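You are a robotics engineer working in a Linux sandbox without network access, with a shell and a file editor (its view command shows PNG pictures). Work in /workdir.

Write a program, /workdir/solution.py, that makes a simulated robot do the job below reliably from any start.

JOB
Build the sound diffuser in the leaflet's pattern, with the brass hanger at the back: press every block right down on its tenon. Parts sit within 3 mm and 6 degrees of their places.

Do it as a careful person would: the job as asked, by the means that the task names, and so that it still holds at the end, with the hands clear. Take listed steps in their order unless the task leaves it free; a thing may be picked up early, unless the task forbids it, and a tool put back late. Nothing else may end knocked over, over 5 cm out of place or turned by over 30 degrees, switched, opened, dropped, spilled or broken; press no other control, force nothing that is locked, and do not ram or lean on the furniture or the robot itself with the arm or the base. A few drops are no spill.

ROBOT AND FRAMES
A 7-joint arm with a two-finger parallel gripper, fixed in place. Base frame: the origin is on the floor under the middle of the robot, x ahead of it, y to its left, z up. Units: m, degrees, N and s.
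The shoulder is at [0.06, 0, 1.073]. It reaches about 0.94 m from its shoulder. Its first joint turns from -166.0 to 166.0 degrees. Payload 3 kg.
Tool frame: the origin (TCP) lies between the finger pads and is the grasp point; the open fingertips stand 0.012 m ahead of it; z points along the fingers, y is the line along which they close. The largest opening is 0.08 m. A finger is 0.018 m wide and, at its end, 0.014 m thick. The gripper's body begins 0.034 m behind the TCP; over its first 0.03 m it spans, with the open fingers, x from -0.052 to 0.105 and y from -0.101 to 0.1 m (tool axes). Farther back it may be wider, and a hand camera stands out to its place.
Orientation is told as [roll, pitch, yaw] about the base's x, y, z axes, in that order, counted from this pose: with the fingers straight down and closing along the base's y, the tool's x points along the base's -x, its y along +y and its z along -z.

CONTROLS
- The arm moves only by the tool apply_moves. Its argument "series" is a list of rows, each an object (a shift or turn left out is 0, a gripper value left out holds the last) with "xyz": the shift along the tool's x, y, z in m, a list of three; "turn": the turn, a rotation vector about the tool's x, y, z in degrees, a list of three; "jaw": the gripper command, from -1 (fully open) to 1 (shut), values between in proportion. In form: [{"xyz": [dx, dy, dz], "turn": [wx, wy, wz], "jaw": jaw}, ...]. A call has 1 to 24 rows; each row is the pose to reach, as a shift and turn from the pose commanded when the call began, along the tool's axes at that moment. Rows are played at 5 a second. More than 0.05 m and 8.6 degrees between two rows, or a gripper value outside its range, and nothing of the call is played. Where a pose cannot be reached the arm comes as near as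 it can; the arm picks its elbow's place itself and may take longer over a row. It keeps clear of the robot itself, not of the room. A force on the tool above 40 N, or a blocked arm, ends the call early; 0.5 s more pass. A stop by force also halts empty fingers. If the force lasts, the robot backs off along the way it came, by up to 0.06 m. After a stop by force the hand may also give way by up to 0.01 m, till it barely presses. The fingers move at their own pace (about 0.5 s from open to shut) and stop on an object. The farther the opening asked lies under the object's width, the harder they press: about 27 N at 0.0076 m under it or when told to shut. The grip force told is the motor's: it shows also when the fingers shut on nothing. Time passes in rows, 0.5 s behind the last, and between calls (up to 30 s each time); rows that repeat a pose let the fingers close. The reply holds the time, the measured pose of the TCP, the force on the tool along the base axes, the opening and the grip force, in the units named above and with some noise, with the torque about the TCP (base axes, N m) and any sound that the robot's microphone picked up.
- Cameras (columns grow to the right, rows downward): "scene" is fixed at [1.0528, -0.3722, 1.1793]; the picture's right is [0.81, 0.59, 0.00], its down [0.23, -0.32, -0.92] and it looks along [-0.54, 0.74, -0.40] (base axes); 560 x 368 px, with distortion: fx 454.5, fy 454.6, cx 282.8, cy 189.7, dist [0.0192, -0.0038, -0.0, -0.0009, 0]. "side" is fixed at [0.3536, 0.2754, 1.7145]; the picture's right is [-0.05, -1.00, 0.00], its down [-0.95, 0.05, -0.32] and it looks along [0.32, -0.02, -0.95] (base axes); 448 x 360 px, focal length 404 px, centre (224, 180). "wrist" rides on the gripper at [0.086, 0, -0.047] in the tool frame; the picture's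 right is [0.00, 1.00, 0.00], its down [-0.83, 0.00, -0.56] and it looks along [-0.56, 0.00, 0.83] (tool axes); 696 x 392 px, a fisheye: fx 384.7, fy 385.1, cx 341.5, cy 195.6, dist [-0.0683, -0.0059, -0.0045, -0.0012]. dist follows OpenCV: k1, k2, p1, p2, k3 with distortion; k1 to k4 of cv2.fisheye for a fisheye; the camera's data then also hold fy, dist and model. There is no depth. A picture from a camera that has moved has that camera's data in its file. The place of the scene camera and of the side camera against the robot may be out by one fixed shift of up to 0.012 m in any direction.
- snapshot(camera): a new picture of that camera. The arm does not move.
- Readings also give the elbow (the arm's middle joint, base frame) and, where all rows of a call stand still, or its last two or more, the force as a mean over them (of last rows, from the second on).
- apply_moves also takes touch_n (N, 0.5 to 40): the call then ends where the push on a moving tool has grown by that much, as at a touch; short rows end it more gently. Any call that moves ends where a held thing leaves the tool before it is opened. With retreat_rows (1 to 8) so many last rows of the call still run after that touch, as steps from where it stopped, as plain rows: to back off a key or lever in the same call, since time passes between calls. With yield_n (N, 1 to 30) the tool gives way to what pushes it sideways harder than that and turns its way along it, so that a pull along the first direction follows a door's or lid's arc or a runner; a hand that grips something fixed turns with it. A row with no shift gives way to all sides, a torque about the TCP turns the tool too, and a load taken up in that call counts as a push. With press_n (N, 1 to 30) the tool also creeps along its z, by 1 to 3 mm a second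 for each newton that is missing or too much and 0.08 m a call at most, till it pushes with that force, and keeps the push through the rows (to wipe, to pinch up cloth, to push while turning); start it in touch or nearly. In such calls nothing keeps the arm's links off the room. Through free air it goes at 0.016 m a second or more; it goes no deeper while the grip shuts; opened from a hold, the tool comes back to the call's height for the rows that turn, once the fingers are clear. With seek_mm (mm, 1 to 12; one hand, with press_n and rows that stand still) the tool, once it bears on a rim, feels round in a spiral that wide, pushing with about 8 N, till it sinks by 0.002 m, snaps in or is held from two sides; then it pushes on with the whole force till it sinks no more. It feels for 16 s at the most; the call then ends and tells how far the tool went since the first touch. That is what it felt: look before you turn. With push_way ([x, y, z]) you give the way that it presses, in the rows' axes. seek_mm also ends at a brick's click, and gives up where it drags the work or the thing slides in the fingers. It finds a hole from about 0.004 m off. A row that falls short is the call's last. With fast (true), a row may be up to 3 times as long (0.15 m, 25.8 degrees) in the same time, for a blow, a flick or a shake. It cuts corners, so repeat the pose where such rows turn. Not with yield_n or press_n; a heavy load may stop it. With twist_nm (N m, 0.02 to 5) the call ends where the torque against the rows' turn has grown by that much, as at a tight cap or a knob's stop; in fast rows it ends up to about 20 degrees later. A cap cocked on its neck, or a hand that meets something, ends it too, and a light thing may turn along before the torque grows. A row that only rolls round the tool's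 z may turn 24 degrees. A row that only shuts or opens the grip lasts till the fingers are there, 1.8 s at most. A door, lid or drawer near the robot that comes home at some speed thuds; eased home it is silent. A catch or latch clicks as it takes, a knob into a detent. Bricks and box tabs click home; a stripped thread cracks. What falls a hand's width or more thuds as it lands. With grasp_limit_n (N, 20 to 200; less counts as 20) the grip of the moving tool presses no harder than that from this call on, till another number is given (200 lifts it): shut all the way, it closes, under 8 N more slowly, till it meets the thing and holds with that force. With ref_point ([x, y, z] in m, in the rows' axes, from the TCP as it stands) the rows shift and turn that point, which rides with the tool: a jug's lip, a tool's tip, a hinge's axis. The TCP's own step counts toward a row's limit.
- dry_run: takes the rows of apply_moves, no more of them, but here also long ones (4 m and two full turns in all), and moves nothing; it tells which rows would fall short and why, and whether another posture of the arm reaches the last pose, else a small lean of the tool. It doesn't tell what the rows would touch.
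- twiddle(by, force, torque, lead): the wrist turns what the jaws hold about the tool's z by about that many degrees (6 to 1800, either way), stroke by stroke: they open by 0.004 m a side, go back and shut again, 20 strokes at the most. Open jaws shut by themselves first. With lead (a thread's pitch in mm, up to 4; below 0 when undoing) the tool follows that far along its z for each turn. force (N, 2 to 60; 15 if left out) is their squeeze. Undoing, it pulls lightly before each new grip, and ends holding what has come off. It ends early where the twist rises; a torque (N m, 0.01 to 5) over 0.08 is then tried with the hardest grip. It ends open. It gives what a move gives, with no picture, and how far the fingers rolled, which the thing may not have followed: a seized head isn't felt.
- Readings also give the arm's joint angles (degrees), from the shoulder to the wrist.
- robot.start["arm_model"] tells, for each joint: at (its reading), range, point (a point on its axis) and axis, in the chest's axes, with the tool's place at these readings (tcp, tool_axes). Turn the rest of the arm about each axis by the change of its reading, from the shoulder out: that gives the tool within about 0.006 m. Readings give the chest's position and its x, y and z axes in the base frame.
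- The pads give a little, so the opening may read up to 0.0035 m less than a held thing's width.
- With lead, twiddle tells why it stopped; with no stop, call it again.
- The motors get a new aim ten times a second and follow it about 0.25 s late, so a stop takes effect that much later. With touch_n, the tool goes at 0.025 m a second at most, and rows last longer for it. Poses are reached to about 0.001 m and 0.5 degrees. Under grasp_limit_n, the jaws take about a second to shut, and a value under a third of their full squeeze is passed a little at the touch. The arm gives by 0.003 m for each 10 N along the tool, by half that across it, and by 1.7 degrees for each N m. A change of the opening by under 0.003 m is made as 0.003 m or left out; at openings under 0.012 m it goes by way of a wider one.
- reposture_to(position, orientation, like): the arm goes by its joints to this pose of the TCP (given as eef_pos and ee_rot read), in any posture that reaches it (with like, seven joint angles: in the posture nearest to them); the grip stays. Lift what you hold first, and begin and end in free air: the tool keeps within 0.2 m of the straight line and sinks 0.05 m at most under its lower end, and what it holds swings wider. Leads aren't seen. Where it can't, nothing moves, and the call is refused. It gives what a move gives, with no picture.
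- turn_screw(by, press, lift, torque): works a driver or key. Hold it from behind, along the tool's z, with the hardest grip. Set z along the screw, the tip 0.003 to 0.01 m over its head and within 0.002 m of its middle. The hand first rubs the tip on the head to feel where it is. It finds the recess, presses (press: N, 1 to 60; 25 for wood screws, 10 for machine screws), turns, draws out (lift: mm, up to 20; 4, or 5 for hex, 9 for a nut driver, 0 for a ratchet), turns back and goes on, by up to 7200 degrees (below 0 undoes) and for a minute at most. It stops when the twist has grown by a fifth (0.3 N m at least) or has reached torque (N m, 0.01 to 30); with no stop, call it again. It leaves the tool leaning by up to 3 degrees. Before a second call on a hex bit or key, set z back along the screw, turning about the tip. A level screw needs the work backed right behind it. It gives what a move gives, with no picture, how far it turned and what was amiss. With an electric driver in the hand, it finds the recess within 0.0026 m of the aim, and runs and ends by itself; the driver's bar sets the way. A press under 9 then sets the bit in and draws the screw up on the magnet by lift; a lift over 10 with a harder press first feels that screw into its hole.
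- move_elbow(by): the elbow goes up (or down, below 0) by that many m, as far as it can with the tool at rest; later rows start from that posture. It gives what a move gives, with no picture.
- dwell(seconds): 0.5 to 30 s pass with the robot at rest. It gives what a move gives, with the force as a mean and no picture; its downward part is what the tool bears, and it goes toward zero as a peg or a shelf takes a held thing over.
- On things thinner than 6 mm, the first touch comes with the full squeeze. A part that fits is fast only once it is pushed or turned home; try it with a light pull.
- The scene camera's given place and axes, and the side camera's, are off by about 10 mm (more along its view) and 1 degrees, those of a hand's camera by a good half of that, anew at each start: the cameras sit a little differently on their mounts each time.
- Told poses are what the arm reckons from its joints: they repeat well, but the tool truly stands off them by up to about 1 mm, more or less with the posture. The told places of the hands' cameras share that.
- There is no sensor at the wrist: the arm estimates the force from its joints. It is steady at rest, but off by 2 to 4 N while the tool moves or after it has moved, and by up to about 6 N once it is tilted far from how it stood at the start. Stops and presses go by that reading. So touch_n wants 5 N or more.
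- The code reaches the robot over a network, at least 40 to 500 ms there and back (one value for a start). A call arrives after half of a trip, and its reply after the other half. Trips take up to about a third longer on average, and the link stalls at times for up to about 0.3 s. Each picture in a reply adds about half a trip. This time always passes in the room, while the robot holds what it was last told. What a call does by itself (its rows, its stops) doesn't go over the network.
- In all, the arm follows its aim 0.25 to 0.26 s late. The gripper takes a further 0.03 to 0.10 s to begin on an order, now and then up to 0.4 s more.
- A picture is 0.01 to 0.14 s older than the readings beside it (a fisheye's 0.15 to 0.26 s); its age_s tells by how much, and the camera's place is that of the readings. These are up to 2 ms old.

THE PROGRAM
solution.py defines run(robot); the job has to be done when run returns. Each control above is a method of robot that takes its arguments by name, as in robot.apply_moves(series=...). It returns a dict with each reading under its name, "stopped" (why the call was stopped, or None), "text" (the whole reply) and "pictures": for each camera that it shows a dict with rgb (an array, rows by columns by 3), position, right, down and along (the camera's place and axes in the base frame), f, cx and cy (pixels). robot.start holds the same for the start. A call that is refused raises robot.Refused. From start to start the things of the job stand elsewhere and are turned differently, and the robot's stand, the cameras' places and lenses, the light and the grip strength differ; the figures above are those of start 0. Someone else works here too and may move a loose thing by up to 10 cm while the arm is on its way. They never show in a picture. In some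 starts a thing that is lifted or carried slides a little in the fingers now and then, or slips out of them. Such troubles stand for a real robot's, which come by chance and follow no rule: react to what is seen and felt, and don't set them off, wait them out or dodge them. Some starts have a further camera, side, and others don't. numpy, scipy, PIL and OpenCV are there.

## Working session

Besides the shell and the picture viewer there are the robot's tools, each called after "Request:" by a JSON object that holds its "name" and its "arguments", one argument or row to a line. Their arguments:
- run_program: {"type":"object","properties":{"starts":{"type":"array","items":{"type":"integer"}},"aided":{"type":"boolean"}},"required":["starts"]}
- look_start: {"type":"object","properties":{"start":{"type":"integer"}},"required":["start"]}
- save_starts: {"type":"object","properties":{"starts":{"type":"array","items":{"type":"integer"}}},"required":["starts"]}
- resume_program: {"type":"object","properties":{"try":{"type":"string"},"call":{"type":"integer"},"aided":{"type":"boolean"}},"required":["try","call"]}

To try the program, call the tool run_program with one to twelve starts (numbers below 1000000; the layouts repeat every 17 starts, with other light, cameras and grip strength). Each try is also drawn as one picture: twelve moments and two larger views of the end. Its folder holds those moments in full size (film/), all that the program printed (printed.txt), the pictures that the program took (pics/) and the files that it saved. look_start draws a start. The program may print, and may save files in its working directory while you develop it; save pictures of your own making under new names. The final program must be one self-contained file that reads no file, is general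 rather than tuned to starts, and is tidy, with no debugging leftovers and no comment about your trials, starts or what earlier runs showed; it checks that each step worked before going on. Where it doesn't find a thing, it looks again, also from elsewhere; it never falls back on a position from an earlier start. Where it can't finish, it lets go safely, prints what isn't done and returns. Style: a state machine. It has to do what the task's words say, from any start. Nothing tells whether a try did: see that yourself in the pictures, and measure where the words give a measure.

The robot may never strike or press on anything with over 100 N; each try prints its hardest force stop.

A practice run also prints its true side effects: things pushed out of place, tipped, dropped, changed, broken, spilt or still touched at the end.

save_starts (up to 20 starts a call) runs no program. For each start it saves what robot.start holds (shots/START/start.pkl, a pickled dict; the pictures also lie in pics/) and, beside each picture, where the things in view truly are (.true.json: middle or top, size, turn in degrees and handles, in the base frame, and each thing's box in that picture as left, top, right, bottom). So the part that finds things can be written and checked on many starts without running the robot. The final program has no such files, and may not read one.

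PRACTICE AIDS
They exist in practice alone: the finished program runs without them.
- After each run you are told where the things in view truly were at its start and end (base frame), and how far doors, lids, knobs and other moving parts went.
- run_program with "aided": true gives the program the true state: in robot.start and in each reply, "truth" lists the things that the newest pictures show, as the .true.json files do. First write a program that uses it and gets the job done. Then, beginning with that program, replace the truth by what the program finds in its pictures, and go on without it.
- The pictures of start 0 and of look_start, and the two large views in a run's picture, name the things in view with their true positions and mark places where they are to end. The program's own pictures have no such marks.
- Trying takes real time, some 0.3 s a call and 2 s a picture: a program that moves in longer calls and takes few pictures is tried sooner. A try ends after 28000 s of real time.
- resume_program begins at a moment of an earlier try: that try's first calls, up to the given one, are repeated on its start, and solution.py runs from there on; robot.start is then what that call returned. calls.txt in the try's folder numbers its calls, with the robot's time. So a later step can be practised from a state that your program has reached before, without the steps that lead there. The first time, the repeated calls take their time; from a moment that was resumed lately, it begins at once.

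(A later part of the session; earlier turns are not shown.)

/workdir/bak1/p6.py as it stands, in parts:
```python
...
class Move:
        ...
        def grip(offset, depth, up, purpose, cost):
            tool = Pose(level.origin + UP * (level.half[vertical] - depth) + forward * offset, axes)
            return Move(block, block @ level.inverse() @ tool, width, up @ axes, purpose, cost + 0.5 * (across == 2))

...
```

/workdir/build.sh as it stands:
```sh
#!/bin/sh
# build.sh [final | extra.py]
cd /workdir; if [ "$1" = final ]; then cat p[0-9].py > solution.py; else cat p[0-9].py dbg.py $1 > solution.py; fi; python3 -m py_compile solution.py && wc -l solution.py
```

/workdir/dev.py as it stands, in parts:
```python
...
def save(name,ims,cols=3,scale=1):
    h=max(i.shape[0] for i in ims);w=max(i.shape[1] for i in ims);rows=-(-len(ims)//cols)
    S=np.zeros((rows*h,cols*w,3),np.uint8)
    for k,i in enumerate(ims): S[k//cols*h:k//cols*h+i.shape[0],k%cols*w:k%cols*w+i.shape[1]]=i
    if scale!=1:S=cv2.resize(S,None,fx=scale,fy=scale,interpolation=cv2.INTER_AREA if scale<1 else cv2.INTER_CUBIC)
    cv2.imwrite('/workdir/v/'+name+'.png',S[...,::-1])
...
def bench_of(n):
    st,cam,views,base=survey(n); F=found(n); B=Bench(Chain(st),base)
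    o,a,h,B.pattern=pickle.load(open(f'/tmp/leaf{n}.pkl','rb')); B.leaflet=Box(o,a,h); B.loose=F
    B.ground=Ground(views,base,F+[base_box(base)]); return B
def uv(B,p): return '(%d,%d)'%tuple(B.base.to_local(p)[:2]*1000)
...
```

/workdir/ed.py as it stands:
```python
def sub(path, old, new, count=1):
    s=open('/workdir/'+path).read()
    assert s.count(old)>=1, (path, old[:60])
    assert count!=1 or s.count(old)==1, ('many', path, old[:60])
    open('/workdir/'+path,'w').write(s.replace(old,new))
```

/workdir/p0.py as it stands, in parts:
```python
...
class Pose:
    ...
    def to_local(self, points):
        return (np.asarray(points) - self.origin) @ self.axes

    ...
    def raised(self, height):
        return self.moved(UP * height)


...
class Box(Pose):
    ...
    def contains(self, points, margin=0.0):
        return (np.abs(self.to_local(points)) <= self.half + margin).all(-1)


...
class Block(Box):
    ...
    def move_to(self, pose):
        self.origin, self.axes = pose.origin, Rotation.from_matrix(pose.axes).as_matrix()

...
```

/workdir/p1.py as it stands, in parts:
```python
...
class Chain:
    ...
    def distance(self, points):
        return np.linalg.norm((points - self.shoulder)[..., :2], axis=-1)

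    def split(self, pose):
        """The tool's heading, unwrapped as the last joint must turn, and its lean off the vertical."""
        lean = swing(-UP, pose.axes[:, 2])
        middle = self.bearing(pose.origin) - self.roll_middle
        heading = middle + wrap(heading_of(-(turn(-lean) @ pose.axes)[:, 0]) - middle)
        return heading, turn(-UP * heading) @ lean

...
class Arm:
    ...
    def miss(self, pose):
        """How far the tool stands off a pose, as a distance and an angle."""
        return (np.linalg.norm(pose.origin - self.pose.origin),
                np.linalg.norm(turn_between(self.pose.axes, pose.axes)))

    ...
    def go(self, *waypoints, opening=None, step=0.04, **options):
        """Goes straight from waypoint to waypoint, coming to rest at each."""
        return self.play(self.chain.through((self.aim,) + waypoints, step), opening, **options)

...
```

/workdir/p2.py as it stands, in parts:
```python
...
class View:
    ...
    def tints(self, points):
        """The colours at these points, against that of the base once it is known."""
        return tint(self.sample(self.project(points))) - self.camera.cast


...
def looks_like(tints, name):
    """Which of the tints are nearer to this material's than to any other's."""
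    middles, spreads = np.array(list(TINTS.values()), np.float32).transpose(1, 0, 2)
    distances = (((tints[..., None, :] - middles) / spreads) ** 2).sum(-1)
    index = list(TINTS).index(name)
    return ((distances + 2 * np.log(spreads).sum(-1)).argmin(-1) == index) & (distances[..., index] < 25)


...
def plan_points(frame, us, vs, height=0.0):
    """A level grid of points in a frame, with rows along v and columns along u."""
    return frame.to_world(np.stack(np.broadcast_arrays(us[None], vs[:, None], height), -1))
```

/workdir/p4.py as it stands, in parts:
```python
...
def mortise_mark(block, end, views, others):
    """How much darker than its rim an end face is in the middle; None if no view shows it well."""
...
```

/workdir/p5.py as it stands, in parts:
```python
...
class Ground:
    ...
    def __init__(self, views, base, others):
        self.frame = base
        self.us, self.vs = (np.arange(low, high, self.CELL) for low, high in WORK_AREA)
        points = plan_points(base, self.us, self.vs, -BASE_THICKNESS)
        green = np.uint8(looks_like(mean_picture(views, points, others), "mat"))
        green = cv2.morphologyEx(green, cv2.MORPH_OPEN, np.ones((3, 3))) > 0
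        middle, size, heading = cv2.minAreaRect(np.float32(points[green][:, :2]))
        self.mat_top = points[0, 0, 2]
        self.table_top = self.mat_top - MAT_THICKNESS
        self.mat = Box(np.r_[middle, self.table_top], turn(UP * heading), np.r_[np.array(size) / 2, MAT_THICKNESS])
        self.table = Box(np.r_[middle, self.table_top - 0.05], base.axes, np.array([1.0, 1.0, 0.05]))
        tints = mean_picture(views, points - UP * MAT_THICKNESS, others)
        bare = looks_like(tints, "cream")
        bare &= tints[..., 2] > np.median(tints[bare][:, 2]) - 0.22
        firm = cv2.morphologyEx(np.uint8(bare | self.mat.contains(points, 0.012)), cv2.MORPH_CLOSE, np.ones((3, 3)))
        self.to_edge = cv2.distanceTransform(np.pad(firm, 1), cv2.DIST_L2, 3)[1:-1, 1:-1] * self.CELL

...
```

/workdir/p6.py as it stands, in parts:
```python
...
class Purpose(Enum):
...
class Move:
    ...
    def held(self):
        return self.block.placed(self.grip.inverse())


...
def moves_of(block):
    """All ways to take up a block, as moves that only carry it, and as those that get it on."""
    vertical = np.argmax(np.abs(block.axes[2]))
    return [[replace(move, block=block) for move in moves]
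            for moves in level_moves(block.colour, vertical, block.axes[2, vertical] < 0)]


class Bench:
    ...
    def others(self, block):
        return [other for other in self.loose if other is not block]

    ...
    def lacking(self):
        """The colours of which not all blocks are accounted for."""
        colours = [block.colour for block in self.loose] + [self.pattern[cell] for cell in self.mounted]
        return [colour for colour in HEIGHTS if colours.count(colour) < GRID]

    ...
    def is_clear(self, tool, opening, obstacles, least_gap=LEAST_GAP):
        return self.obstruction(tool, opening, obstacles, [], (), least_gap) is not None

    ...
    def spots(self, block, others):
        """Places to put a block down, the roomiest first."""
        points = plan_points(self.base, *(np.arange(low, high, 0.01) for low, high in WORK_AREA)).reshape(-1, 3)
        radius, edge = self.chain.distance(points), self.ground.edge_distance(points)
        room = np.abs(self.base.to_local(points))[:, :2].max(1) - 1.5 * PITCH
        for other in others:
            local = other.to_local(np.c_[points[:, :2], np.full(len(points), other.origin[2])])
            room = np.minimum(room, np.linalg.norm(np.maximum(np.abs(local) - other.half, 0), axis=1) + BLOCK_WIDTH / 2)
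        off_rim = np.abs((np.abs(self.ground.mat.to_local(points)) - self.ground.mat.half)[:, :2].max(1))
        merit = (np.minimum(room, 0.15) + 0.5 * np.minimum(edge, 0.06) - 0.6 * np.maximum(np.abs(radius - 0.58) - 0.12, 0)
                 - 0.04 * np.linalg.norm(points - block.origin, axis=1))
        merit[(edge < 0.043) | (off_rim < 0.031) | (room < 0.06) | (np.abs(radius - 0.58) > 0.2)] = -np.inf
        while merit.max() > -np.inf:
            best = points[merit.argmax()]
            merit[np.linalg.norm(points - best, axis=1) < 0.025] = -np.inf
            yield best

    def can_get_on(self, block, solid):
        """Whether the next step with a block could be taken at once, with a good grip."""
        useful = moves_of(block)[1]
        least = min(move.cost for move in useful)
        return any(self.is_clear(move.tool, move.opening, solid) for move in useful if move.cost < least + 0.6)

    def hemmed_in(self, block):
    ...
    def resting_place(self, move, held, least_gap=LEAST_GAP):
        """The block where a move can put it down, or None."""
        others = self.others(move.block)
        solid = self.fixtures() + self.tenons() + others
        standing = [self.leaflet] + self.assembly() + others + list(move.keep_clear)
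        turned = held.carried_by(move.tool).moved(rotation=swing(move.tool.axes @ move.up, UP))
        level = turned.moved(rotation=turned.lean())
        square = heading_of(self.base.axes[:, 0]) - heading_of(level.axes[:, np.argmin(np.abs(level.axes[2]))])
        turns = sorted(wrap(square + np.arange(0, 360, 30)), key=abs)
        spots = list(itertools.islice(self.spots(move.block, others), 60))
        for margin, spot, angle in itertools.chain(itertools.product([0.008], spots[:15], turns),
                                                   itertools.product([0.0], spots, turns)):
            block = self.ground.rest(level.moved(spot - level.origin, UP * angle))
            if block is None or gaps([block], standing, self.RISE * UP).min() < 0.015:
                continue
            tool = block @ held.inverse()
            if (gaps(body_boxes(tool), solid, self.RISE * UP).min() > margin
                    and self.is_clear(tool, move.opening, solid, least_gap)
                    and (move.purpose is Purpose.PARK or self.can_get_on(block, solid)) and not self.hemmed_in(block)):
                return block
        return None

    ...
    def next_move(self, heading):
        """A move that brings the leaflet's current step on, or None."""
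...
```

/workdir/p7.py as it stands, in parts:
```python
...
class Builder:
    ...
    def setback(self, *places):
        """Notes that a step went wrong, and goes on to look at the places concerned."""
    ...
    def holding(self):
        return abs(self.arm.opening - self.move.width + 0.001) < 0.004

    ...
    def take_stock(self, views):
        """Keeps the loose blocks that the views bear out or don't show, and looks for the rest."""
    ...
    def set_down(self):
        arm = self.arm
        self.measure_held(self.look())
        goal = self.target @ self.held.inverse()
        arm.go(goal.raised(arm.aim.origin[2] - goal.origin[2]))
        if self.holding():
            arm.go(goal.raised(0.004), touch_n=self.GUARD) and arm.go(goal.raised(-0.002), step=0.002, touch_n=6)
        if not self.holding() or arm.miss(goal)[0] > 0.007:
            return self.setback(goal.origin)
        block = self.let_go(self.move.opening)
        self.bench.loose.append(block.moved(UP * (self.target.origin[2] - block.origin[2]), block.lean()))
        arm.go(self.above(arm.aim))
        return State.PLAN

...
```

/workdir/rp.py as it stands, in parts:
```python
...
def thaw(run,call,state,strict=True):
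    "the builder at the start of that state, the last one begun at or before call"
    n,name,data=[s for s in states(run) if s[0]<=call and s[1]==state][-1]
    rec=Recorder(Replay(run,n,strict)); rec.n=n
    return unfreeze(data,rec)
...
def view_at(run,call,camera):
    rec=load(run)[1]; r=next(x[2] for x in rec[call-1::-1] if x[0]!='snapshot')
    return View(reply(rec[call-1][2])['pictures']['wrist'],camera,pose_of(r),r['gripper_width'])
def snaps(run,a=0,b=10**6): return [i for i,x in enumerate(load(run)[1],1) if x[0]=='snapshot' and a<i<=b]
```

```bash
cd /workdir && export OMP_NUM_THREADS=1 && cat > /tmp/e.py <<'E'
from ed import sub
sub('p6.py','''    def can_get_on(self, block, solid):
        """Whether the next step with a block could be taken at once, with a good grip."""
        useful = moves_of(block)[1]
        least = min(move.cost for move in useful)
        return any(self.is_clear(move.tool, move.opening, solid) for move in useful if move.cost < least + 0.6)
''','''    def can_get_on(self, block, solid, slack):
        """Whether the next step with a block could be taken at once, with a grip not much worse than the best."""
        useful = moves_of(block)[1]
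        least = min(move.cost for move in useful)
        return any(self.is_clear(move.tool, move.opening, solid) for move in useful if move.cost < least + slack)
''')
sub('p6.py','''        for margin, spot, angle in itertools.chain(itertools.product([0.008], spots[:15], turns),
                                                   itertools.product([0.0], spots, turns)):
''','''        demands = ((0.008, 0.25, spots[:20]), (0.0, 0.25, spots), (0.0, 1.2, spots))
        for margin, slack, spot, angle in ((margin, slack, spot, angle) for margin, slack, some in demands
                                           for spot in some for angle in turns):
''')
sub('p6.py','self.can_get_on(block, solid))','self.can_get_on(block, solid, slack))')
sub('p6.py','0.5 * np.minimum(edge, 0.06)','0.9 * np.minimum(edge, 0.09)')
E
python3 /tmp/e.py;  (python3 t_plan.py 0 1 2 3 4 1f 2f > /tmp/o1 2>&1 & python3 t_plan.py 5 6 7 8 4f 5f 8f > /tmp/o2 2>&1; wait); cat /tmp/o1 /tmp/o2 | sed 's/([-0-9,]*)>/>/g; s/\([BTCO][-+0-9]*.\?\)([-0-9,]*)/\1/g'
cat > /tmp/a.py <<'E'
exec(open('/workdir/dev.py').read())
ims=[]
for n in (0,2,5,7):
    B=bench_of(n); G=B.ground; im=np.uint8(np.clip(G.to_edge*1500,0,255)); im=np.dstack([im]*3)
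    P=plan_points(B.base,G.us,G.vs,-.018); r=B.chain.distance(P)
    im[(abs(r-.38)<.003)|(abs(r-.78)<.003)]=(255,0,0); im[G.mat.contains(P,.001)&~G.mat.contains(P,-.004+0*1)&(abs(G.mat.to_local(P))[...,:2]>G.mat.half[:2]-.004).any(-1)]=(0,255,0)
    for b in B.loose: im[b.contains(np.dstack([P[...,:2],np.full(P.shape[:2],b.origin[2])]))]=(0,100,255)
    ims.append(cv2.resize(im[::-1],None,fx=3,fy=3,interpolation=cv2.INTER_NEAREST))
save('a',ims,2)
E
python3 /tmp/a.py
```

```text
0 24 23s worst 2s pa:o>(-449,-169) B' pa:o>(260,-169) pa:t-12>(-459,20) B' pa:t>(40,-169) pr:b-25">(200,-29) B' pr:b-25">(220,-19) B' T T pa:o>(200,-49) T" pa:o>(-459,-9) T" C" C C C O O O O"
1 28 25s worst 2s B-12' pa:t>(440,-149) pa:o>(-450,-59) B' pa:t+12">(300,-169) B-12' pa:o>(170,40) B-11' T T pa:c'>(250,-99) T" pa:c'>(-149,20) pr:t_>_(-299,-169) pr:t_+45">(420,-169) T" C C C pr:c_>_(250,-99) pr:c_+35'>(250,-99) C O O O pr:o_>_(-239,40) pr:o_+45'>(-239,40) O"
2 28 20s worst 1s B-12' pa:t>(400,-129) B' pa:o>(-459,-99) B' pa:t+25'>(170,80) B' T T pr:t_-25">(400,-129) T pr:t_+12'>_(400,-129) pr:t_-35'>(400,-129) T" C' C C pr:c_>_(-209,-89) pr:c_+35'>(-209,-89) C O O pr:o_>_(-219,-79) pr:o_+45'>(-219,-79) O pr:o_>_(-259,50) pr:o_+35'>(-259,50) O"
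3 26 22s worst 1s pa:o>(-399,140) B' pa:o>(230,-169) pa:t>(-459,-150) B' pa:t>(-19,-169) pr:b+25">(200,-49) B' pr:b-25">(220,-19) B' T T pa:o>(220,-19) T-12 pr:t_+12'>_(-449,-140) pr:t_-35'>(-449,-140) T" C" C C' C O O O pr:o_+45'>(-279,0) O"
4 25 18s worst 2s B' B-12' pa:t>(400,0) B' pa:o>(-370,170) B-12' T T+12" pa:o>(230,80) pr:t_+54>(400,-39) T pa:c'>(400,-9) pr:t_+25'>_(-439,-69) pr:t_+45">(-439,-69) T" C C' C+12 pa:o>(400,-9) pr:c_+45'>(-239,-9) C O O O-12 O"
1f 28 23s worst 1s B-12' pa:t>(440,-149) pa:o>(-450,-59) B' pa:t+12">(300,-169) B-12' pa:o>(170,40) B-11' T T pa:c'>(250,-99) T" pa:c'>(-149,20) pr:t_>_(-299,-169) pr:t_+45">(420,-169) T" C C C pr:c_>_(250,-99) pr:c_-35'>(250,-99) C O O O pr:o_>_(-239,40) pr:o_+45'>(-239,40) O"
2f 28 21s worst 2s B-12' pa:t>(400,-129) B' pa:o>(-459,-99) B' pa:t+25'>(170,80) B' T T pr:t_+12">_(400,-129) pr:t_-35'>(400,-129) T pr:t_+12'>_(400,-129) pr:t_-35'>(400,-129) T" C' C C pr:c_>_(-209,-89) pr:c_+35'>(-209,-89) C O O pr:o_+45'>(-219,-79) O pr:o_>_(-259,50) pr:o_+45'>(-259,50) O"
5 28 29s worst 2s B-12' pa:o>(-449,-169) B' pa:o>(310,-169) B-12" pa:t_>_(-459,-29) B+12' pa:c">(220,-39) T-12 pr:t_>_(-299,-169) pr:t_+45">(150,-99) T pr:t_-25">_(-299,-169) pr:t_+45">(150,-99) T pa:o>(-299,-169) pr:t_">_(50,-169) pr:t_-35'>(190,-169) pa:o>(330,-69) T" C C C C" O O O O"
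6 23 20s worst 2s B' B' B-12' pa:o>(-399,150) B' T+12" pa:o>(-459,-139) T+12 pa:o>(-169,90) T" pr:t_>_(280,70) pr:t_-35'>(280,70) T" C C C pa:o>(220,70) pr:c_+45'>(-249,-9) C O O O O"
7 21 17s worst 2s B' B' B-12' pa:o>(420,-149) B' T+12 T+12" pa:o>(240,50) T-12 pr:t_+19>_(-459,-39) pr:t_+45">(-459,-39) T" C" C C C O O O pr:o_+35'>(-299,40) O"
8 24 20s worst 2s B' B-12' pa:t>(400,-59) B' pa:o>(-369,180) B' T T+12" pa:o>(250,80) pr:t_+55'>(400,-59) T pr:t_+12>_(400,-109) pr:t_-35'>(400,-109) T" C" C' C+12 pr:c+35'>(400,-79) C O O O pr:o_+45'>(-279,20) O"
4f 24 17s worst 2s B' B-12' pa:t>(400,0) B' pa:o>(-370,170) B-12' T T+12" pr:t_+27>_(230,80) pr:t_+45">(260,80) T pa:c'>(230,80) pr:t_+25'>_(400,-9) pr:t_+45">(330,10) T" C C' C+12 pr:c_+35'>(230,80) C O O O+12 O"
5f 26 25s worst 2s B-12' pa:o>(-449,-169) B' pa:o>(310,-169) B-12" pa:t_>_(-459,-29) B+12' pa:c">(220,-39) T-12 pr:t_-25'>(-299,-169) T pr:t_-25">_(-329,-169) pr:t_-35'>(-299,-169) T pa:o>(-299,-169) pr:t_">_(50,-169) pr:t_+45">(150,-99) T" C C C C" O O O O"
8f 23 17s worst 2s B' B-12' pa:t>(400,-59) B' pa:o>(-369,180) B' T T+12" pr:t_+55'>(250,70) T pr:t_">_(250,80) pr:t_+55'>(250,80) T" C" C" C+12 pr:c+35'>(250,70) C O O O pr:o_+45'>(-279,20) O"
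```

View /workdir/v/a.png

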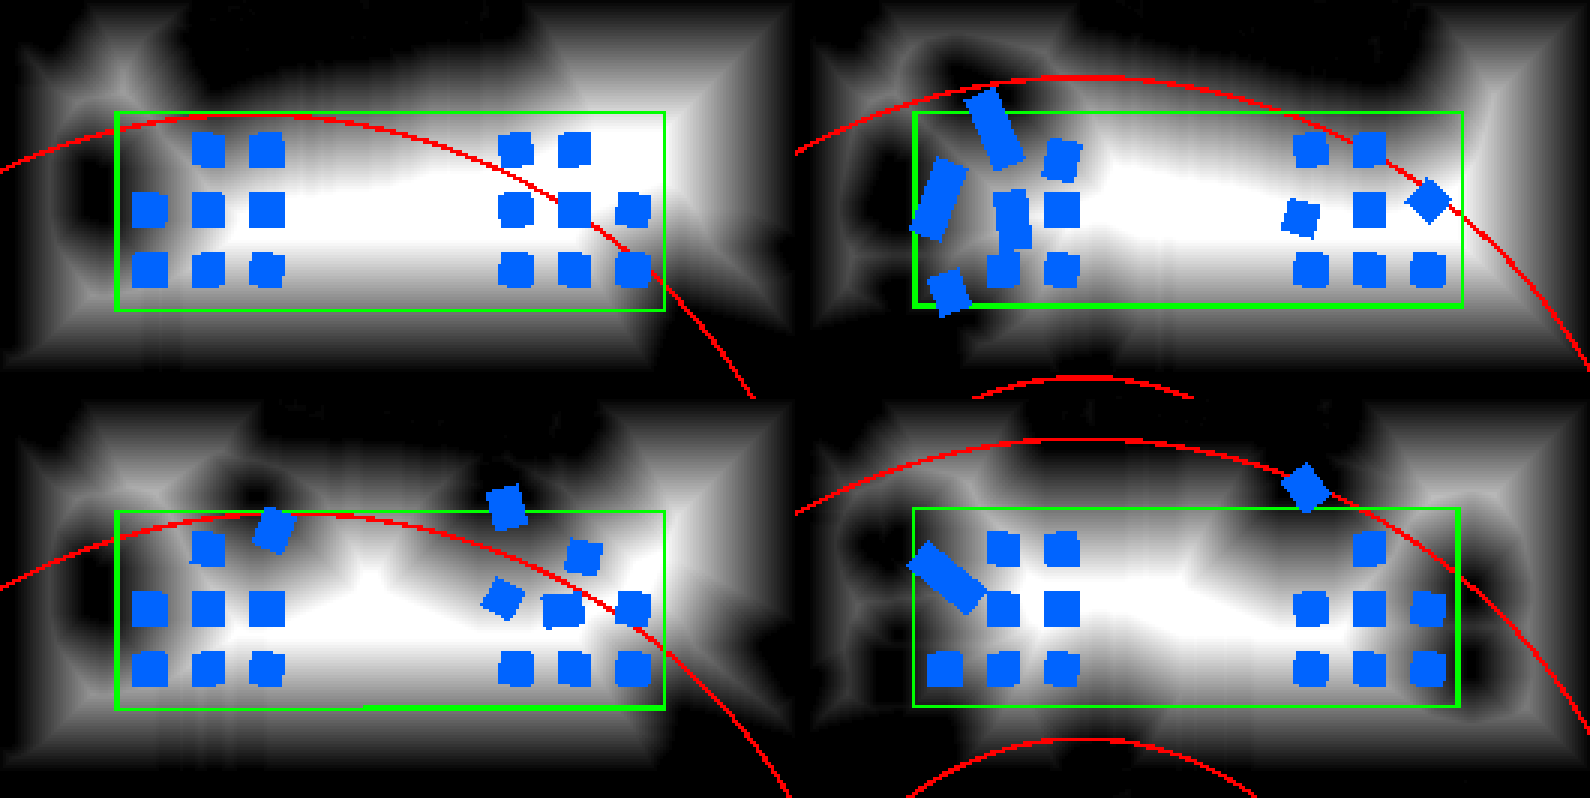

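```bash
cd /workdir && export OMP_NUM_THREADS=1 && cat > /tmp/e.py <<'E'
from ed import sub
sub('p5.py','''        bare = looks_like(tints, "cream")
        bare &= tints[..., 2] > np.median(tints[bare][:, 2]) - 0.22
        firm = cv2.morphologyEx(np.uint8(bare | self.mat.contains(points, 0.012)), cv2.MORPH_CLOSE, np.ones((3, 3)))
''','''        wood, on_mat = looks_like(tints, "cream"), self.mat.contains(points, 0.012)
        lit = wood & (tints[..., 2] > np.median(tints[wood][:, 2]) - 0.22)
        parts = cv2.connectedComponents(cv2.morphologyEx(np.uint8(lit | on_mat), cv2.MORPH_OPEN, np.ones((7, 7))))[1]
        outline = cv2.convexHull(cv2.findNonZero(np.uint8(parts == np.median(parts[on_mat]))))
        table = cv2.fillConvexPoly(np.zeros(parts.shape, np.uint8), outline, 1)
        firm = cv2.morphologyEx(table * (wood | on_mat | np.isnan(tints[..., 0])), cv2.MORPH_CLOSE, np.ones((3, 3)))
''')
E
python3 /tmp/e.py; sed -i 's/for n in (0,2,5,7)/for n in range(9)/; s/fx=3,fy=3/fx=2,fy=2/; s/ims,2)/ims,3)/' /tmp/a.py; python3 /tmp/a.py
```

```text
(no output)
```

View /workdir/v/a.png

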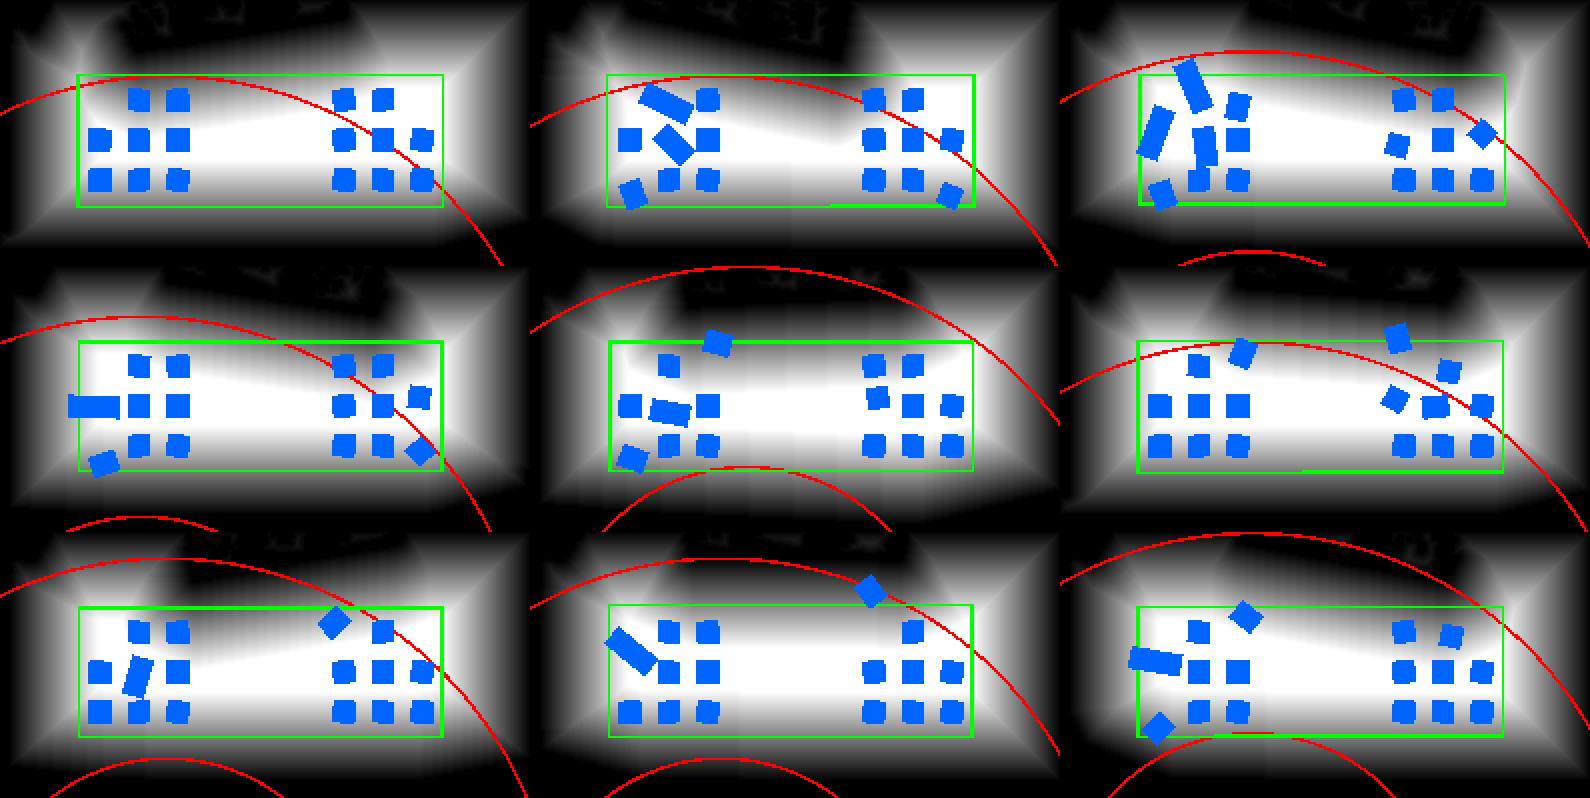

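```bash
cd /workdir && export OMP_NUM_THREADS=1 && cat > /tmp/e.py <<'E'
from ed import sub
sub('p7.py','''        if self.holding():
            arm.go(goal.raised(0.004), touch_n=self.GUARD) and arm.go(goal.raised(-0.002), step=0.002, touch_n=6)
        if not self.holding() or arm.miss(goal)[0] > 0.007:
            return self.setback(goal.origin)
''','''        if self.holding() and arm.go(goal.raised(0.005), touch_n=self.GUARD):
            arm.go(goal.raised(-0.009), step=0.002, touch_n=6)
        if not (self.holding() and arm.stopped and arm.miss(goal)[0] < 0.007):
            self.move.keep_clear += (self.target,)
            return self.setback(goal.origin)
''')
E
python3 /tmp/e.py; cat > /tmp/a.py <<'E'
exec(open('/workdir/rp.py').read())
b=thaw('010_start8',65,'search'); B=b.bench
views=[view_at('010_start8',c,b.camera) for c in snaps('010_start8',65)[:4]]
t=time.time(); b.take_stock(views); print(time.time()-t, B.lacking())
k=B.loose[-1]; print(k.colour,uv(B,k.origin),k.axes[:,2],k.ends_known,[mortise_mark(k,e,views,B.others(k)) for e in (-1,1)])
for i in range(5):
    t=time.time(); m=B.next_move(45); print('%.1fs'%(time.time()-t),m.purpose,m.block.colour,uv(B,m.block.origin),B.chain.split(m.tool),m.cost)
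    if m.purpose is Purpose.MOUNT: break
    p=B.resting_place(m,m.held()); m.block.move_to(p); print('  to',uv(B,p.origin),p.axes[:,2])
E
python3 /tmp/a.py; python3 t_survey.py 010_start5 3;  ./build.sh
```

```text
4.789453029632568 []
black (197,37) [ 0.6452 -0.5698 -0.509 ] True [np.float64(1.3374859183551349), None]
0.9s Purpose.PARK teal (166,80) (np.float64(49.009106950255024), array([-0.1086, 11.9437,  0.    ])) 0.3387500000000001
  to (400,-69) [-0.  0.  1.]
0.4s Purpose.PARK black (197,37) (np.float64(-36.78917547504257), array([-15.2702,  31.0075,   0.    ])) 0.21875000000000008
  to (-369,170) [ 0.7049 -0.7093 -0.    ]
0.7s Purpose.MOUNT black (261,72) (np.float64(33.16948928310908), array([-0.5575, -0.2985,  0.    ])) 0.0
010_start5 16 miss 0.25/734 cam [0.7 0.9 -7.4] err [-0.0 -0.3 0.9] [0.5 0.5 1.1] otcb/bcot/cbto/tobc mat [130 368 8] z0.7662 18s
3 16 miss 0.30/842 cam [1.0 4.3 2.2] err [-0.1 -1.2 -0.8] [0.8 0.6 1.1] otcb/bcot/cbto/tobc mat [130 364 8] z0.7648 21s
1944 solution.py
```

Request:
{"name": "run_program", "arguments": {
  "starts": [11,12,13,15,16,5,0,8],
  "aided": true
}}

```text
start 11: the program ran to its end; ended at 1061 s after 502 calls; force stops 0; side effects: none; picture: runs/014_start11/film.png
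truly, at the start (base frame, m): orange block middle [0.432, 0.523, 0.8], turned -49.0 degrees; teal block middle [0.721, 0.121, 0.775], turned -44.0 degrees; cream block middle [0.374, 0.354, 0.788], turned -48.0 degrees; black block middle [0.665, 0.176, 0.763], turned -43.0 degrees; black block middle [0.719, 0.009, 0.763], turned -47.0 degrees; cream block middle [0.319, 0.409, 0.788], turned -42.0 degrees; orange block middle [0.342, 0.547, 0.77], turned 160.0 degrees; teal block middle [0.722, 0.233, 0.775], turned -41.0 degrees; cream block middle [0.431, 0.411, 0.788], turned -45.0 degrees; black block middle [0.776, 0.066, 0.763], turned -49.0 degrees; teal block middle [0.242, 0.453, 0.77], turned 149.0 degrees; orange block middle [0.664, 0.064, 0.8], turned -48.0 degrees; teal block middle [0.561, 0.51, 0.767], turned 31.0 degrees; orange block middle [0.609, 0.119, 0.8], turned -47.0 degrees; black block middle [0.777, 0.177, 0.763], turned -42.0 degrees; cream block middle [0.375, 0.466, 0.788], turned -46.0 degrees
truly, at the end (base frame, m): orange block middle [0.549, 0.395, 0.819], turned -45.0 degrees; teal block middle [0.447, 0.293, 0.794], turned -45.0 degrees; cream block middle [0.549, 0.191, 0.806], turned -45.0 degrees; black block middle [0.515, 0.225, 0.781], turned -45.0 degrees; black block middle [0.515, 0.361, 0.781], turned -45.0 degrees; cream block middle [0.481, 0.327, 0.806], turned -45.0 degrees; orange block middle [0.583, 0.293, 0.819], turned -45.0 degrees; teal block middle [0.583, 0.361, 0.794], turned -45.0 degrees; cream block middle [0.617, 0.327, 0.806], turned -45.0 degrees; black block middle [0.651, 0.293, 0.781], turned -45.0 degrees; teal block middle [0.617, 0.259, 0.794], turned -45.0 degrees; orange block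 middle [0.583, 0.225, 0.819], turned -45.0 degrees; teal block middle [0.549, 0.259, 0.794], turned -135.0 degrees; orange block middle [0.481, 0.259, 0.819], turned -45.0 degrees; black block middle [0.515, 0.293, 0.781], turned -46.0 degrees; cream block middle [0.549, 0.327, 0.806], turned -45.0 degrees
The diffuser is built: all 16 blocks are pressed home.
mounted 16 setbacks 0 grasps 22 calls 502 real 1274

start 12: the program ran to its end; ended at 1255 s after 558 calls; force stops 2, the hardest at 40 N; side effects: none; picture: runs/014_start12/film.png
truly, at the start (base frame, m): orange block middle [0.467, 0.487, 0.8], turned -49.0 degrees; teal block middle [0.758, 0.107, 0.77], turned 138.0 degrees; cream block middle [0.409, 0.319, 0.788], turned -48.0 degrees; black block middle [0.701, 0.141, 0.763], turned -43.0 degrees; black block middle [0.754, -0.026, 0.763], turned -47.0 degrees; cream block middle [0.354, 0.374, 0.788], turned -42.0 degrees; orange block middle [0.375, 0.501, 0.77], turned -114.0 degrees; teal block middle [0.757, 0.197, 0.775], turned -41.0 degrees; cream block middle [0.466, 0.375, 0.788], turned -45.0 degrees; black block middle [0.811, 0.03, 0.763], turned -49.0 degrees; teal block middle [0.283, 0.404, 0.77], turned -169.0 degrees; orange block middle [0.699, 0.029, 0.8], turned -48.0 degrees; teal block middle [0.511, 0.426, 0.77], turned -99.0 degrees; orange block middle [0.644, 0.084, 0.8], turned -47.0 degrees; black block middle [0.812, 0.142, 0.763], turned -42.0 degrees; cream block middle [0.411, 0.431, 0.788], turned -46.0 degrees
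truly, at the end (base frame, m): orange block middle [0.516, 0.224, 0.819], turned -45.0 degrees; teal block middle [0.482, 0.258, 0.794], turned -45.0 degrees; cream block middle [0.584, 0.292, 0.806], turned -45.0 degrees; black block middle [0.55, 0.19, 0.781], turned -45.0 degrees; black block middle [0.55, 0.326, 0.781], turned -45.0 degrees; cream block middle [0.516, 0.292, 0.806], turned -135.0 degrees; orange block middle [0.618, 0.258, 0.819], turned -135.0 degrees; teal block middle [0.618, 0.326, 0.794], turned -45.0 degrees; cream block middle [0.652, 0.292, 0.806], turned -45.0 degrees; black block middle [0.55, 0.258, 0.781], turned -136.0 degrees; teal block middle [0.652, 0.225, 0.794], turned -135.0 degrees; orange block middle [0.618, 0.191, 0.819], turned -45.0 degrees; teal block middle [0.584, 0.224, 0.794], turned 135.0 degrees; orange block middle [0.584, 0.36, 0.819], turned -45.0 degrees; black block middle [0.686, 0.259, 0.781], turned -45.0 degrees; cream block middle [0.584, 0.157, 0.806], turned -45.0 degrees
The diffuser is built: all 16 blocks are pressed home.
mounted 16 setbacks 0 grasps 26 calls 558 real 1410

start 13: the program ran to its end; ended at 1145 s after 585 calls; force stops 0; side effects: none; picture: runs/014_start13/film.png
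truly, at the start (base frame, m): orange block middle [0.255, 0.629, 0.8], turned -49.0 degrees; teal block middle [0.544, 0.227, 0.775], turned -44.0 degrees; cream block middle [0.197, 0.46, 0.788], turned -48.0 degrees; black block middle [0.475, 0.284, 0.763], turned -16.0 degrees; black block middle [0.542, 0.115, 0.763], turned -47.0 degrees; cream block middle [0.142, 0.515, 0.788], turned -42.0 degrees; orange block middle [0.154, 0.645, 0.77], turned -161.0 degrees; teal block middle [0.542, 0.359, 0.77], turned -12.0 degrees; cream block middle [0.254, 0.517, 0.788], turned -45.0 degrees; black block middle [0.624, 0.203, 0.763], turned -17.0 degrees; teal block middle [0.087, 0.571, 0.775], turned -44.0 degrees; orange block middle [0.487, 0.17, 0.8], turned -48.0 degrees; teal block middle [0.314, 0.553, 0.77], turned 16.0 degrees; orange block middle [0.432, 0.226, 0.8], turned -47.0 degrees; black block middle [0.6, 0.284, 0.763], turned -42.0 degrees; cream block middle [0.199, 0.572, 0.788], turned -46.0 degrees
truly, at the end (base frame, m): orange block middle [0.304, 0.366, 0.819], turned 45.0 degrees; teal block middle [0.27, 0.4, 0.794], turned -45.0 degrees; cream block middle [0.304, 0.434, 0.806], turned -45.0 degrees; black block middle [0.338, 0.333, 0.781], turned -45.0 degrees; black block middle [0.338, 0.468, 0.781], turned -44.0 degrees; cream block middle [0.44, 0.434, 0.806], turned -45.0 degrees; orange block middle [0.406, 0.4, 0.819], turned -45.0 degrees; teal block middle [0.406, 0.468, 0.794], turned -45.0 degrees; cream block middle [0.372, 0.299, 0.806], turned 45.0 degrees; black block middle [0.474, 0.401, 0.781], turned 45.0 degrees; teal block middle [0.44, 0.367, 0.794], turned -45.0 degrees; orange block middle [0.406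, 0.333, 0.819], turned -44.0 degrees; teal block middle [0.372, 0.367, 0.794], turned -45.0 degrees; orange block middle [0.372, 0.502, 0.819], turned -45.0 degrees; black block middle [0.338, 0.4, 0.781], turned -45.0 degrees; cream block middle [0.372, 0.434, 0.806], turned -135.0 degrees
The diffuser is built: all 16 blocks are pressed home.
mounted 16 setbacks 3 grasps 25 calls 585 real 1318

start 15: the program ran to its end; ended at 964 s after 486 calls; force stops 0; side effects: none; picture: runs/014_start15/film.png
truly, at the start (base frame, m): orange block middle [0.432, 0.523, 0.8], turned -49.0 degrees; teal block middle [0.721, 0.121, 0.775], turned -44.0 degrees; cream block middle [0.374, 0.354, 0.788], turned -48.0 degrees; black block middle [0.665, 0.176, 0.763], turned -43.0 degrees; black block middle [0.719, 0.009, 0.763], turned -47.0 degrees; cream block middle [0.319, 0.409, 0.788], turned -42.0 degrees; orange block middle [0.32, 0.521, 0.8], turned -46.0 degrees; teal block middle [0.722, 0.233, 0.775], turned -41.0 degrees; cream block middle [0.431, 0.411, 0.788], turned -45.0 degrees; black block middle [0.776, 0.066, 0.763], turned -49.0 degrees; teal block middle [0.234, 0.435, 0.77], turned -93.0 degrees; orange block middle [0.664, 0.064, 0.8], turned -48.0 degrees; teal block middle [0.487, 0.467, 0.775], turned -43.0 degrees; orange block middle [0.609, 0.119, 0.8], turned -47.0 degrees; black block middle [0.777, 0.177, 0.763], turned -42.0 degrees; cream block middle [0.375, 0.466, 0.788], turned -46.0 degrees
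truly, at the end (base frame, m): orange block middle [0.481, 0.259, 0.819], turned -45.0 degrees; teal block middle [0.447, 0.293, 0.794], turned -45.0 degrees; cream block middle [0.549, 0.327, 0.806], turned -45.0 degrees; black block middle [0.515, 0.225, 0.781], turned -45.0 degrees; black block middle [0.515, 0.361, 0.781], turned -45.0 degrees; cream block middle [0.481, 0.327, 0.806], turned -45.0 degrees; orange block middle [0.583, 0.225, 0.819], turned -45.0 degrees; teal block middle [0.583, 0.361, 0.794], turned -45.0 degrees; cream block middle [0.549, 0.191, 0.806], turned -45.0 degrees; black block middle [0.651, 0.293, 0.781], turned -45.0 degrees; teal block middle [0.549, 0.259, 0.794], turned -135.0 degrees; orange block middle [0.549, 0.395, 0.819], turned -45.0 degrees; teal block middle [0.617, 0.259, 0.794], turned 136.0 degrees; orange block middle [0.583, 0.293, 0.819], turned -45.0 degrees; black block middle [0.515, 0.293, 0.781], turned -45.0 degrees; cream block middle [0.617, 0.327, 0.806], turned -45.0 degrees
The diffuser is built: all 16 blocks are pressed home.
mounted 16 setbacks 0 grasps 21 calls 486 real 1198

start 16: the program ran to its end; ended at 1006 s after 551 calls; force stops 0; side effects: none; picture: runs/014_start16/film.png
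truly, at the start (base frame, m): orange block middle [0.397, 0.558, 0.8], turned -49.0 degrees; teal block middle [0.685, 0.156, 0.775], turned -44.0 degrees; cream block middle [0.339, 0.39, 0.788], turned -48.0 degrees; black block middle [0.63, 0.211, 0.763], turned -43.0 degrees; black block middle [0.684, 0.045, 0.763], turned -47.0 degrees; cream block middle [0.284, 0.445, 0.788], turned -42.0 degrees; orange block middle [0.285, 0.556, 0.8], turned -46.0 degrees; teal block middle [0.687, 0.268, 0.775], turned -41.0 degrees; cream block middle [0.395, 0.446, 0.788], turned -45.0 degrees; black block middle [0.74, 0.101, 0.763], turned -49.0 degrees; teal block middle [0.217, 0.487, 0.77], turned 107.0 degrees; orange block middle [0.629, 0.1, 0.8], turned -48.0 degrees; teal block middle [0.452, 0.503, 0.775], turned -43.0 degrees; orange block middle [0.573, 0.155, 0.8], turned -47.0 degrees; black block middle [0.749, 0.218, 0.763], turned 173.0 degrees; cream block middle [0.34, 0.501, 0.788], turned -46.0 degrees
truly, at the end (base frame, m): orange block middle [0.446, 0.296, 0.819], turned -45.0 degrees; teal block middle [0.412, 0.33, 0.794], turned -45.0 degrees; cream block middle [0.446, 0.364, 0.806], turned -135.0 degrees; black block middle [0.615, 0.33, 0.781], turned -45.0 degrees; black block middle [0.48, 0.397, 0.781], turned -45.0 degrees; cream block middle [0.514, 0.228, 0.806], turned -45.0 degrees; orange block middle [0.514, 0.431, 0.819], turned -45.0 degrees; teal block middle [0.548, 0.397, 0.794], turned -45.0 degrees; cream block middle [0.514, 0.364, 0.806], turned 44.0 degrees; black block middle [0.48, 0.33, 0.781], turned -45.0 degrees; teal block middle [0.514, 0.296, 0.794], turned -45.0 degrees; orange block middle [0.548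, 0.262, 0.819], turned -45.0 degrees; teal block middle [0.582, 0.296, 0.794], turned 135.0 degrees; orange block middle [0.548, 0.33, 0.819], turned -45.0 degrees; black block middle [0.48, 0.262, 0.781], turned 135.0 degrees; cream block middle [0.582, 0.363, 0.806], turned -44.0 degrees
The diffuser is built: all 16 blocks are pressed home.
mounted 16 setbacks 3 grasps 25 calls 551 real 1250

start 5: the program ran to its end; ended at 1212 s after 659 calls; force stops 0; side effects: none; picture: runs/014_start5/film.png
truly, at the start (base frame, m): orange block middle [0.503, 0.593, 0.8], turned -49.0 degrees; teal block middle [0.779, 0.201, 0.77], turned -41.0 degrees; cream block middle [0.445, 0.425, 0.788], turned -48.0 degrees; black block middle [0.733, 0.268, 0.763], turned -75.0 degrees; black block middle [0.79, 0.08, 0.763], turned -47.0 degrees; cream block middle [0.39, 0.48, 0.788], turned -42.0 degrees; orange block middle [0.391, 0.592, 0.8], turned -46.0 degrees; teal block middle [0.822, 0.35, 0.77], turned 55.0 degrees; cream block middle [0.501, 0.482, 0.788], turned -45.0 degrees; black block middle [0.846, 0.136, 0.763], turned -49.0 degrees; teal block middle [0.334, 0.535, 0.775], turned -44.0 degrees; orange block middle [0.735, 0.135, 0.8], turned -48.0 degrees; teal block middle [0.583, 0.549, 0.77], turned -155.0 degrees; orange block middle [0.68, 0.19, 0.8], turned -47.0 degrees; black block middle [0.848, 0.231, 0.763], turned 34.0 degrees; cream block middle [0.446, 0.537, 0.788], turned -46.0 degrees
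truly, at the end (base frame, m): orange block middle [0.552, 0.331, 0.819], turned -45.0 degrees; teal block middle [0.518, 0.364, 0.794], turned -135.0 degrees; cream block middle [0.62, 0.399, 0.806], turned 135.0 degrees; black block middle [0.586, 0.297, 0.781], turned -45.0 degrees; black block middle [0.586, 0.365, 0.781], turned -136.0 degrees; cream block middle [0.688, 0.399, 0.806], turned -135.0 degrees; orange block middle [0.654, 0.297, 0.819], turned -45.0 degrees; teal block middle [0.688, 0.331, 0.794], turned 46.0 degrees; cream block middle [0.62, 0.263, 0.806], turned -45.0 degrees; black block middle [0.586, 0.432, 0.781], turned 45.0 degrees; teal block middle [0.654, 0.433, 0.794], turned -45.0 degrees; orange block middle [0.62, 0.467, 0.819], turned -45.0 degrees; teal block middle [0.62, 0.331, 0.794], turned 136.0 degrees; orange block middle [0.654, 0.365, 0.819], turned -45.0 degrees; black block middle [0.722, 0.365, 0.781], turned 45.0 degrees; cream block middle [0.552, 0.398, 0.806], turned -135.0 degrees
The diffuser is built: all 16 blocks are pressed home.
mounted 16 setbacks 3 grasps 30 calls 659 real 1421

start 0: the program ran to its end; ended at 983 s after 525 calls; force stops 0; side effects: none; picture: runs/014_start0/film.png
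truly, at the start (base frame, m): orange block middle [0.538, 0.558, 0.8], turned -49.0 degrees; teal block middle [0.827, 0.156, 0.775], turned -44.0 degrees; cream block middle [0.48, 0.39, 0.788], turned -48.0 degrees; black block middle [0.771, 0.211, 0.763], turned -43.0 degrees; black block middle [0.825, 0.045, 0.763], turned -47.0 degrees; cream block middle [0.425, 0.445, 0.788], turned -42.0 degrees; orange block middle [0.426, 0.556, 0.8], turned -46.0 degrees; teal block middle [0.828, 0.268, 0.775], turned -41.0 degrees; cream block middle [0.537, 0.446, 0.788], turned -45.0 degrees; black block middle [0.882, 0.101, 0.763], turned -49.0 degrees; teal block middle [0.37, 0.5, 0.775], turned -44.0 degrees; orange block middle [0.77, 0.1, 0.8], turned -48.0 degrees; teal block middle [0.593, 0.503, 0.775], turned -43.0 degrees; orange block middle [0.715, 0.155, 0.8], turned -47.0 degrees; black block middle [0.883, 0.213, 0.763], turned -42.0 degrees; cream block middle [0.482, 0.501, 0.788], turned -46.0 degrees
truly, at the end (base frame, m): orange block middle [0.689, 0.261, 0.819], turned -45.0 degrees; teal block middle [0.553, 0.328, 0.794], turned -135.0 degrees; cream block middle [0.655, 0.363, 0.806], turned 45.0 degrees; black block middle [0.62, 0.397, 0.781], turned -45.0 degrees; black block middle [0.621, 0.329, 0.781], turned -45.0 degrees; cream block middle [0.723, 0.364, 0.806], turned -45.0 degrees; orange block middle [0.654, 0.431, 0.819], turned -45.0 degrees; teal block middle [0.688, 0.397, 0.794], turned 135.0 degrees; cream block middle [0.587, 0.363, 0.806], turned -135.0 degrees; black block middle [0.621, 0.261, 0.781], turned -44.0 degrees; teal block middle [0.655, 0.295, 0.794], turned -45.0 degrees; orange block middle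 [0.587, 0.295, 0.819], turned -44.0 degrees; teal block middle [0.723, 0.296, 0.794], turned -45.0 degrees; orange block middle [0.689, 0.329, 0.819], turned -45.0 degrees; black block middle [0.757, 0.33, 0.781], turned -45.0 degrees; cream block middle [0.656, 0.227, 0.806], turned -135.0 degrees
The diffuser is built: all 16 blocks are pressed home.
mounted 16 setbacks 1 grasps 25 calls 525 real 1203

start 8: the program ran to its end; ended at 1016 s after 559 calls; force stops 2, the hardest at 40 N; side effects: none; picture: runs/014_start8/film.png
truly, at the start (base frame, m): orange block middle [0.397, 0.487, 0.8], turned -49.0 degrees; teal block middle [0.685, 0.086, 0.775], turned -44.0 degrees; cream block middle [0.339, 0.319, 0.788], turned -48.0 degrees; black block middle [0.63, 0.141, 0.763], turned -43.0 degrees; black block middle [0.684, -0.026, 0.763], turned -47.0 degrees; cream block middle [0.284, 0.374, 0.788], turned -42.0 degrees; orange block middle [0.293, 0.507, 0.77], turned -82.0 degrees; teal block middle [0.687, 0.197, 0.775], turned -41.0 degrees; cream block middle [0.395, 0.375, 0.788], turned -45.0 degrees; black block middle [0.74, 0.03, 0.763], turned -49.0 degrees; teal block middle [0.203, 0.408, 0.77], turned -10.0 degrees; orange block middle [0.629, 0.029, 0.8], turned -48.0 degrees; teal block middle [0.485, 0.441, 0.77], turned -84.0 degrees; orange block middle [0.573, 0.084, 0.8], turned -47.0 degrees; black block middle [0.747, 0.124, 0.763], turned -147.0 degrees; cream block middle [0.34, 0.431, 0.788], turned -46.0 degrees
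truly, at the end (base frame, m): orange block middle [0.514, 0.36, 0.819], turned -45.0 degrees; teal block middle [0.582, 0.224, 0.794], turned -45.0 degrees; cream block middle [0.582, 0.292, 0.806], turned -135.0 degrees; black block middle [0.48, 0.258, 0.781], turned -45.0 degrees; black block middle [0.48, 0.326, 0.781], turned -45.0 degrees; cream block middle [0.514, 0.156, 0.806], turned -45.0 degrees; orange block middle [0.548, 0.258, 0.819], turned 45.0 degrees; teal block middle [0.548, 0.326, 0.794], turned -45.0 degrees; cream block middle [0.446, 0.292, 0.806], turned -45.0 degrees; black block middle [0.616, 0.258, 0.781], turned -45.0 degrees; teal block middle [0.412, 0.258, 0.794], turned -45.0 degrees; orange block middle [0.548, 0.19, 0.819], turned -45.0 degrees; teal block middle [0.514, 0.224, 0.794], turned -45.0 degrees; orange block middle [0.446, 0.224, 0.819], turned -45.0 degrees; black block middle [0.48, 0.19, 0.781], turned -135.0 degrees; cream block middle [0.514, 0.292, 0.806], turned -45.0 degrees
The diffuser is built: all 16 blocks are pressed home.
mounted 16 setbacks 1 grasps 24 calls 559 real 1309
```

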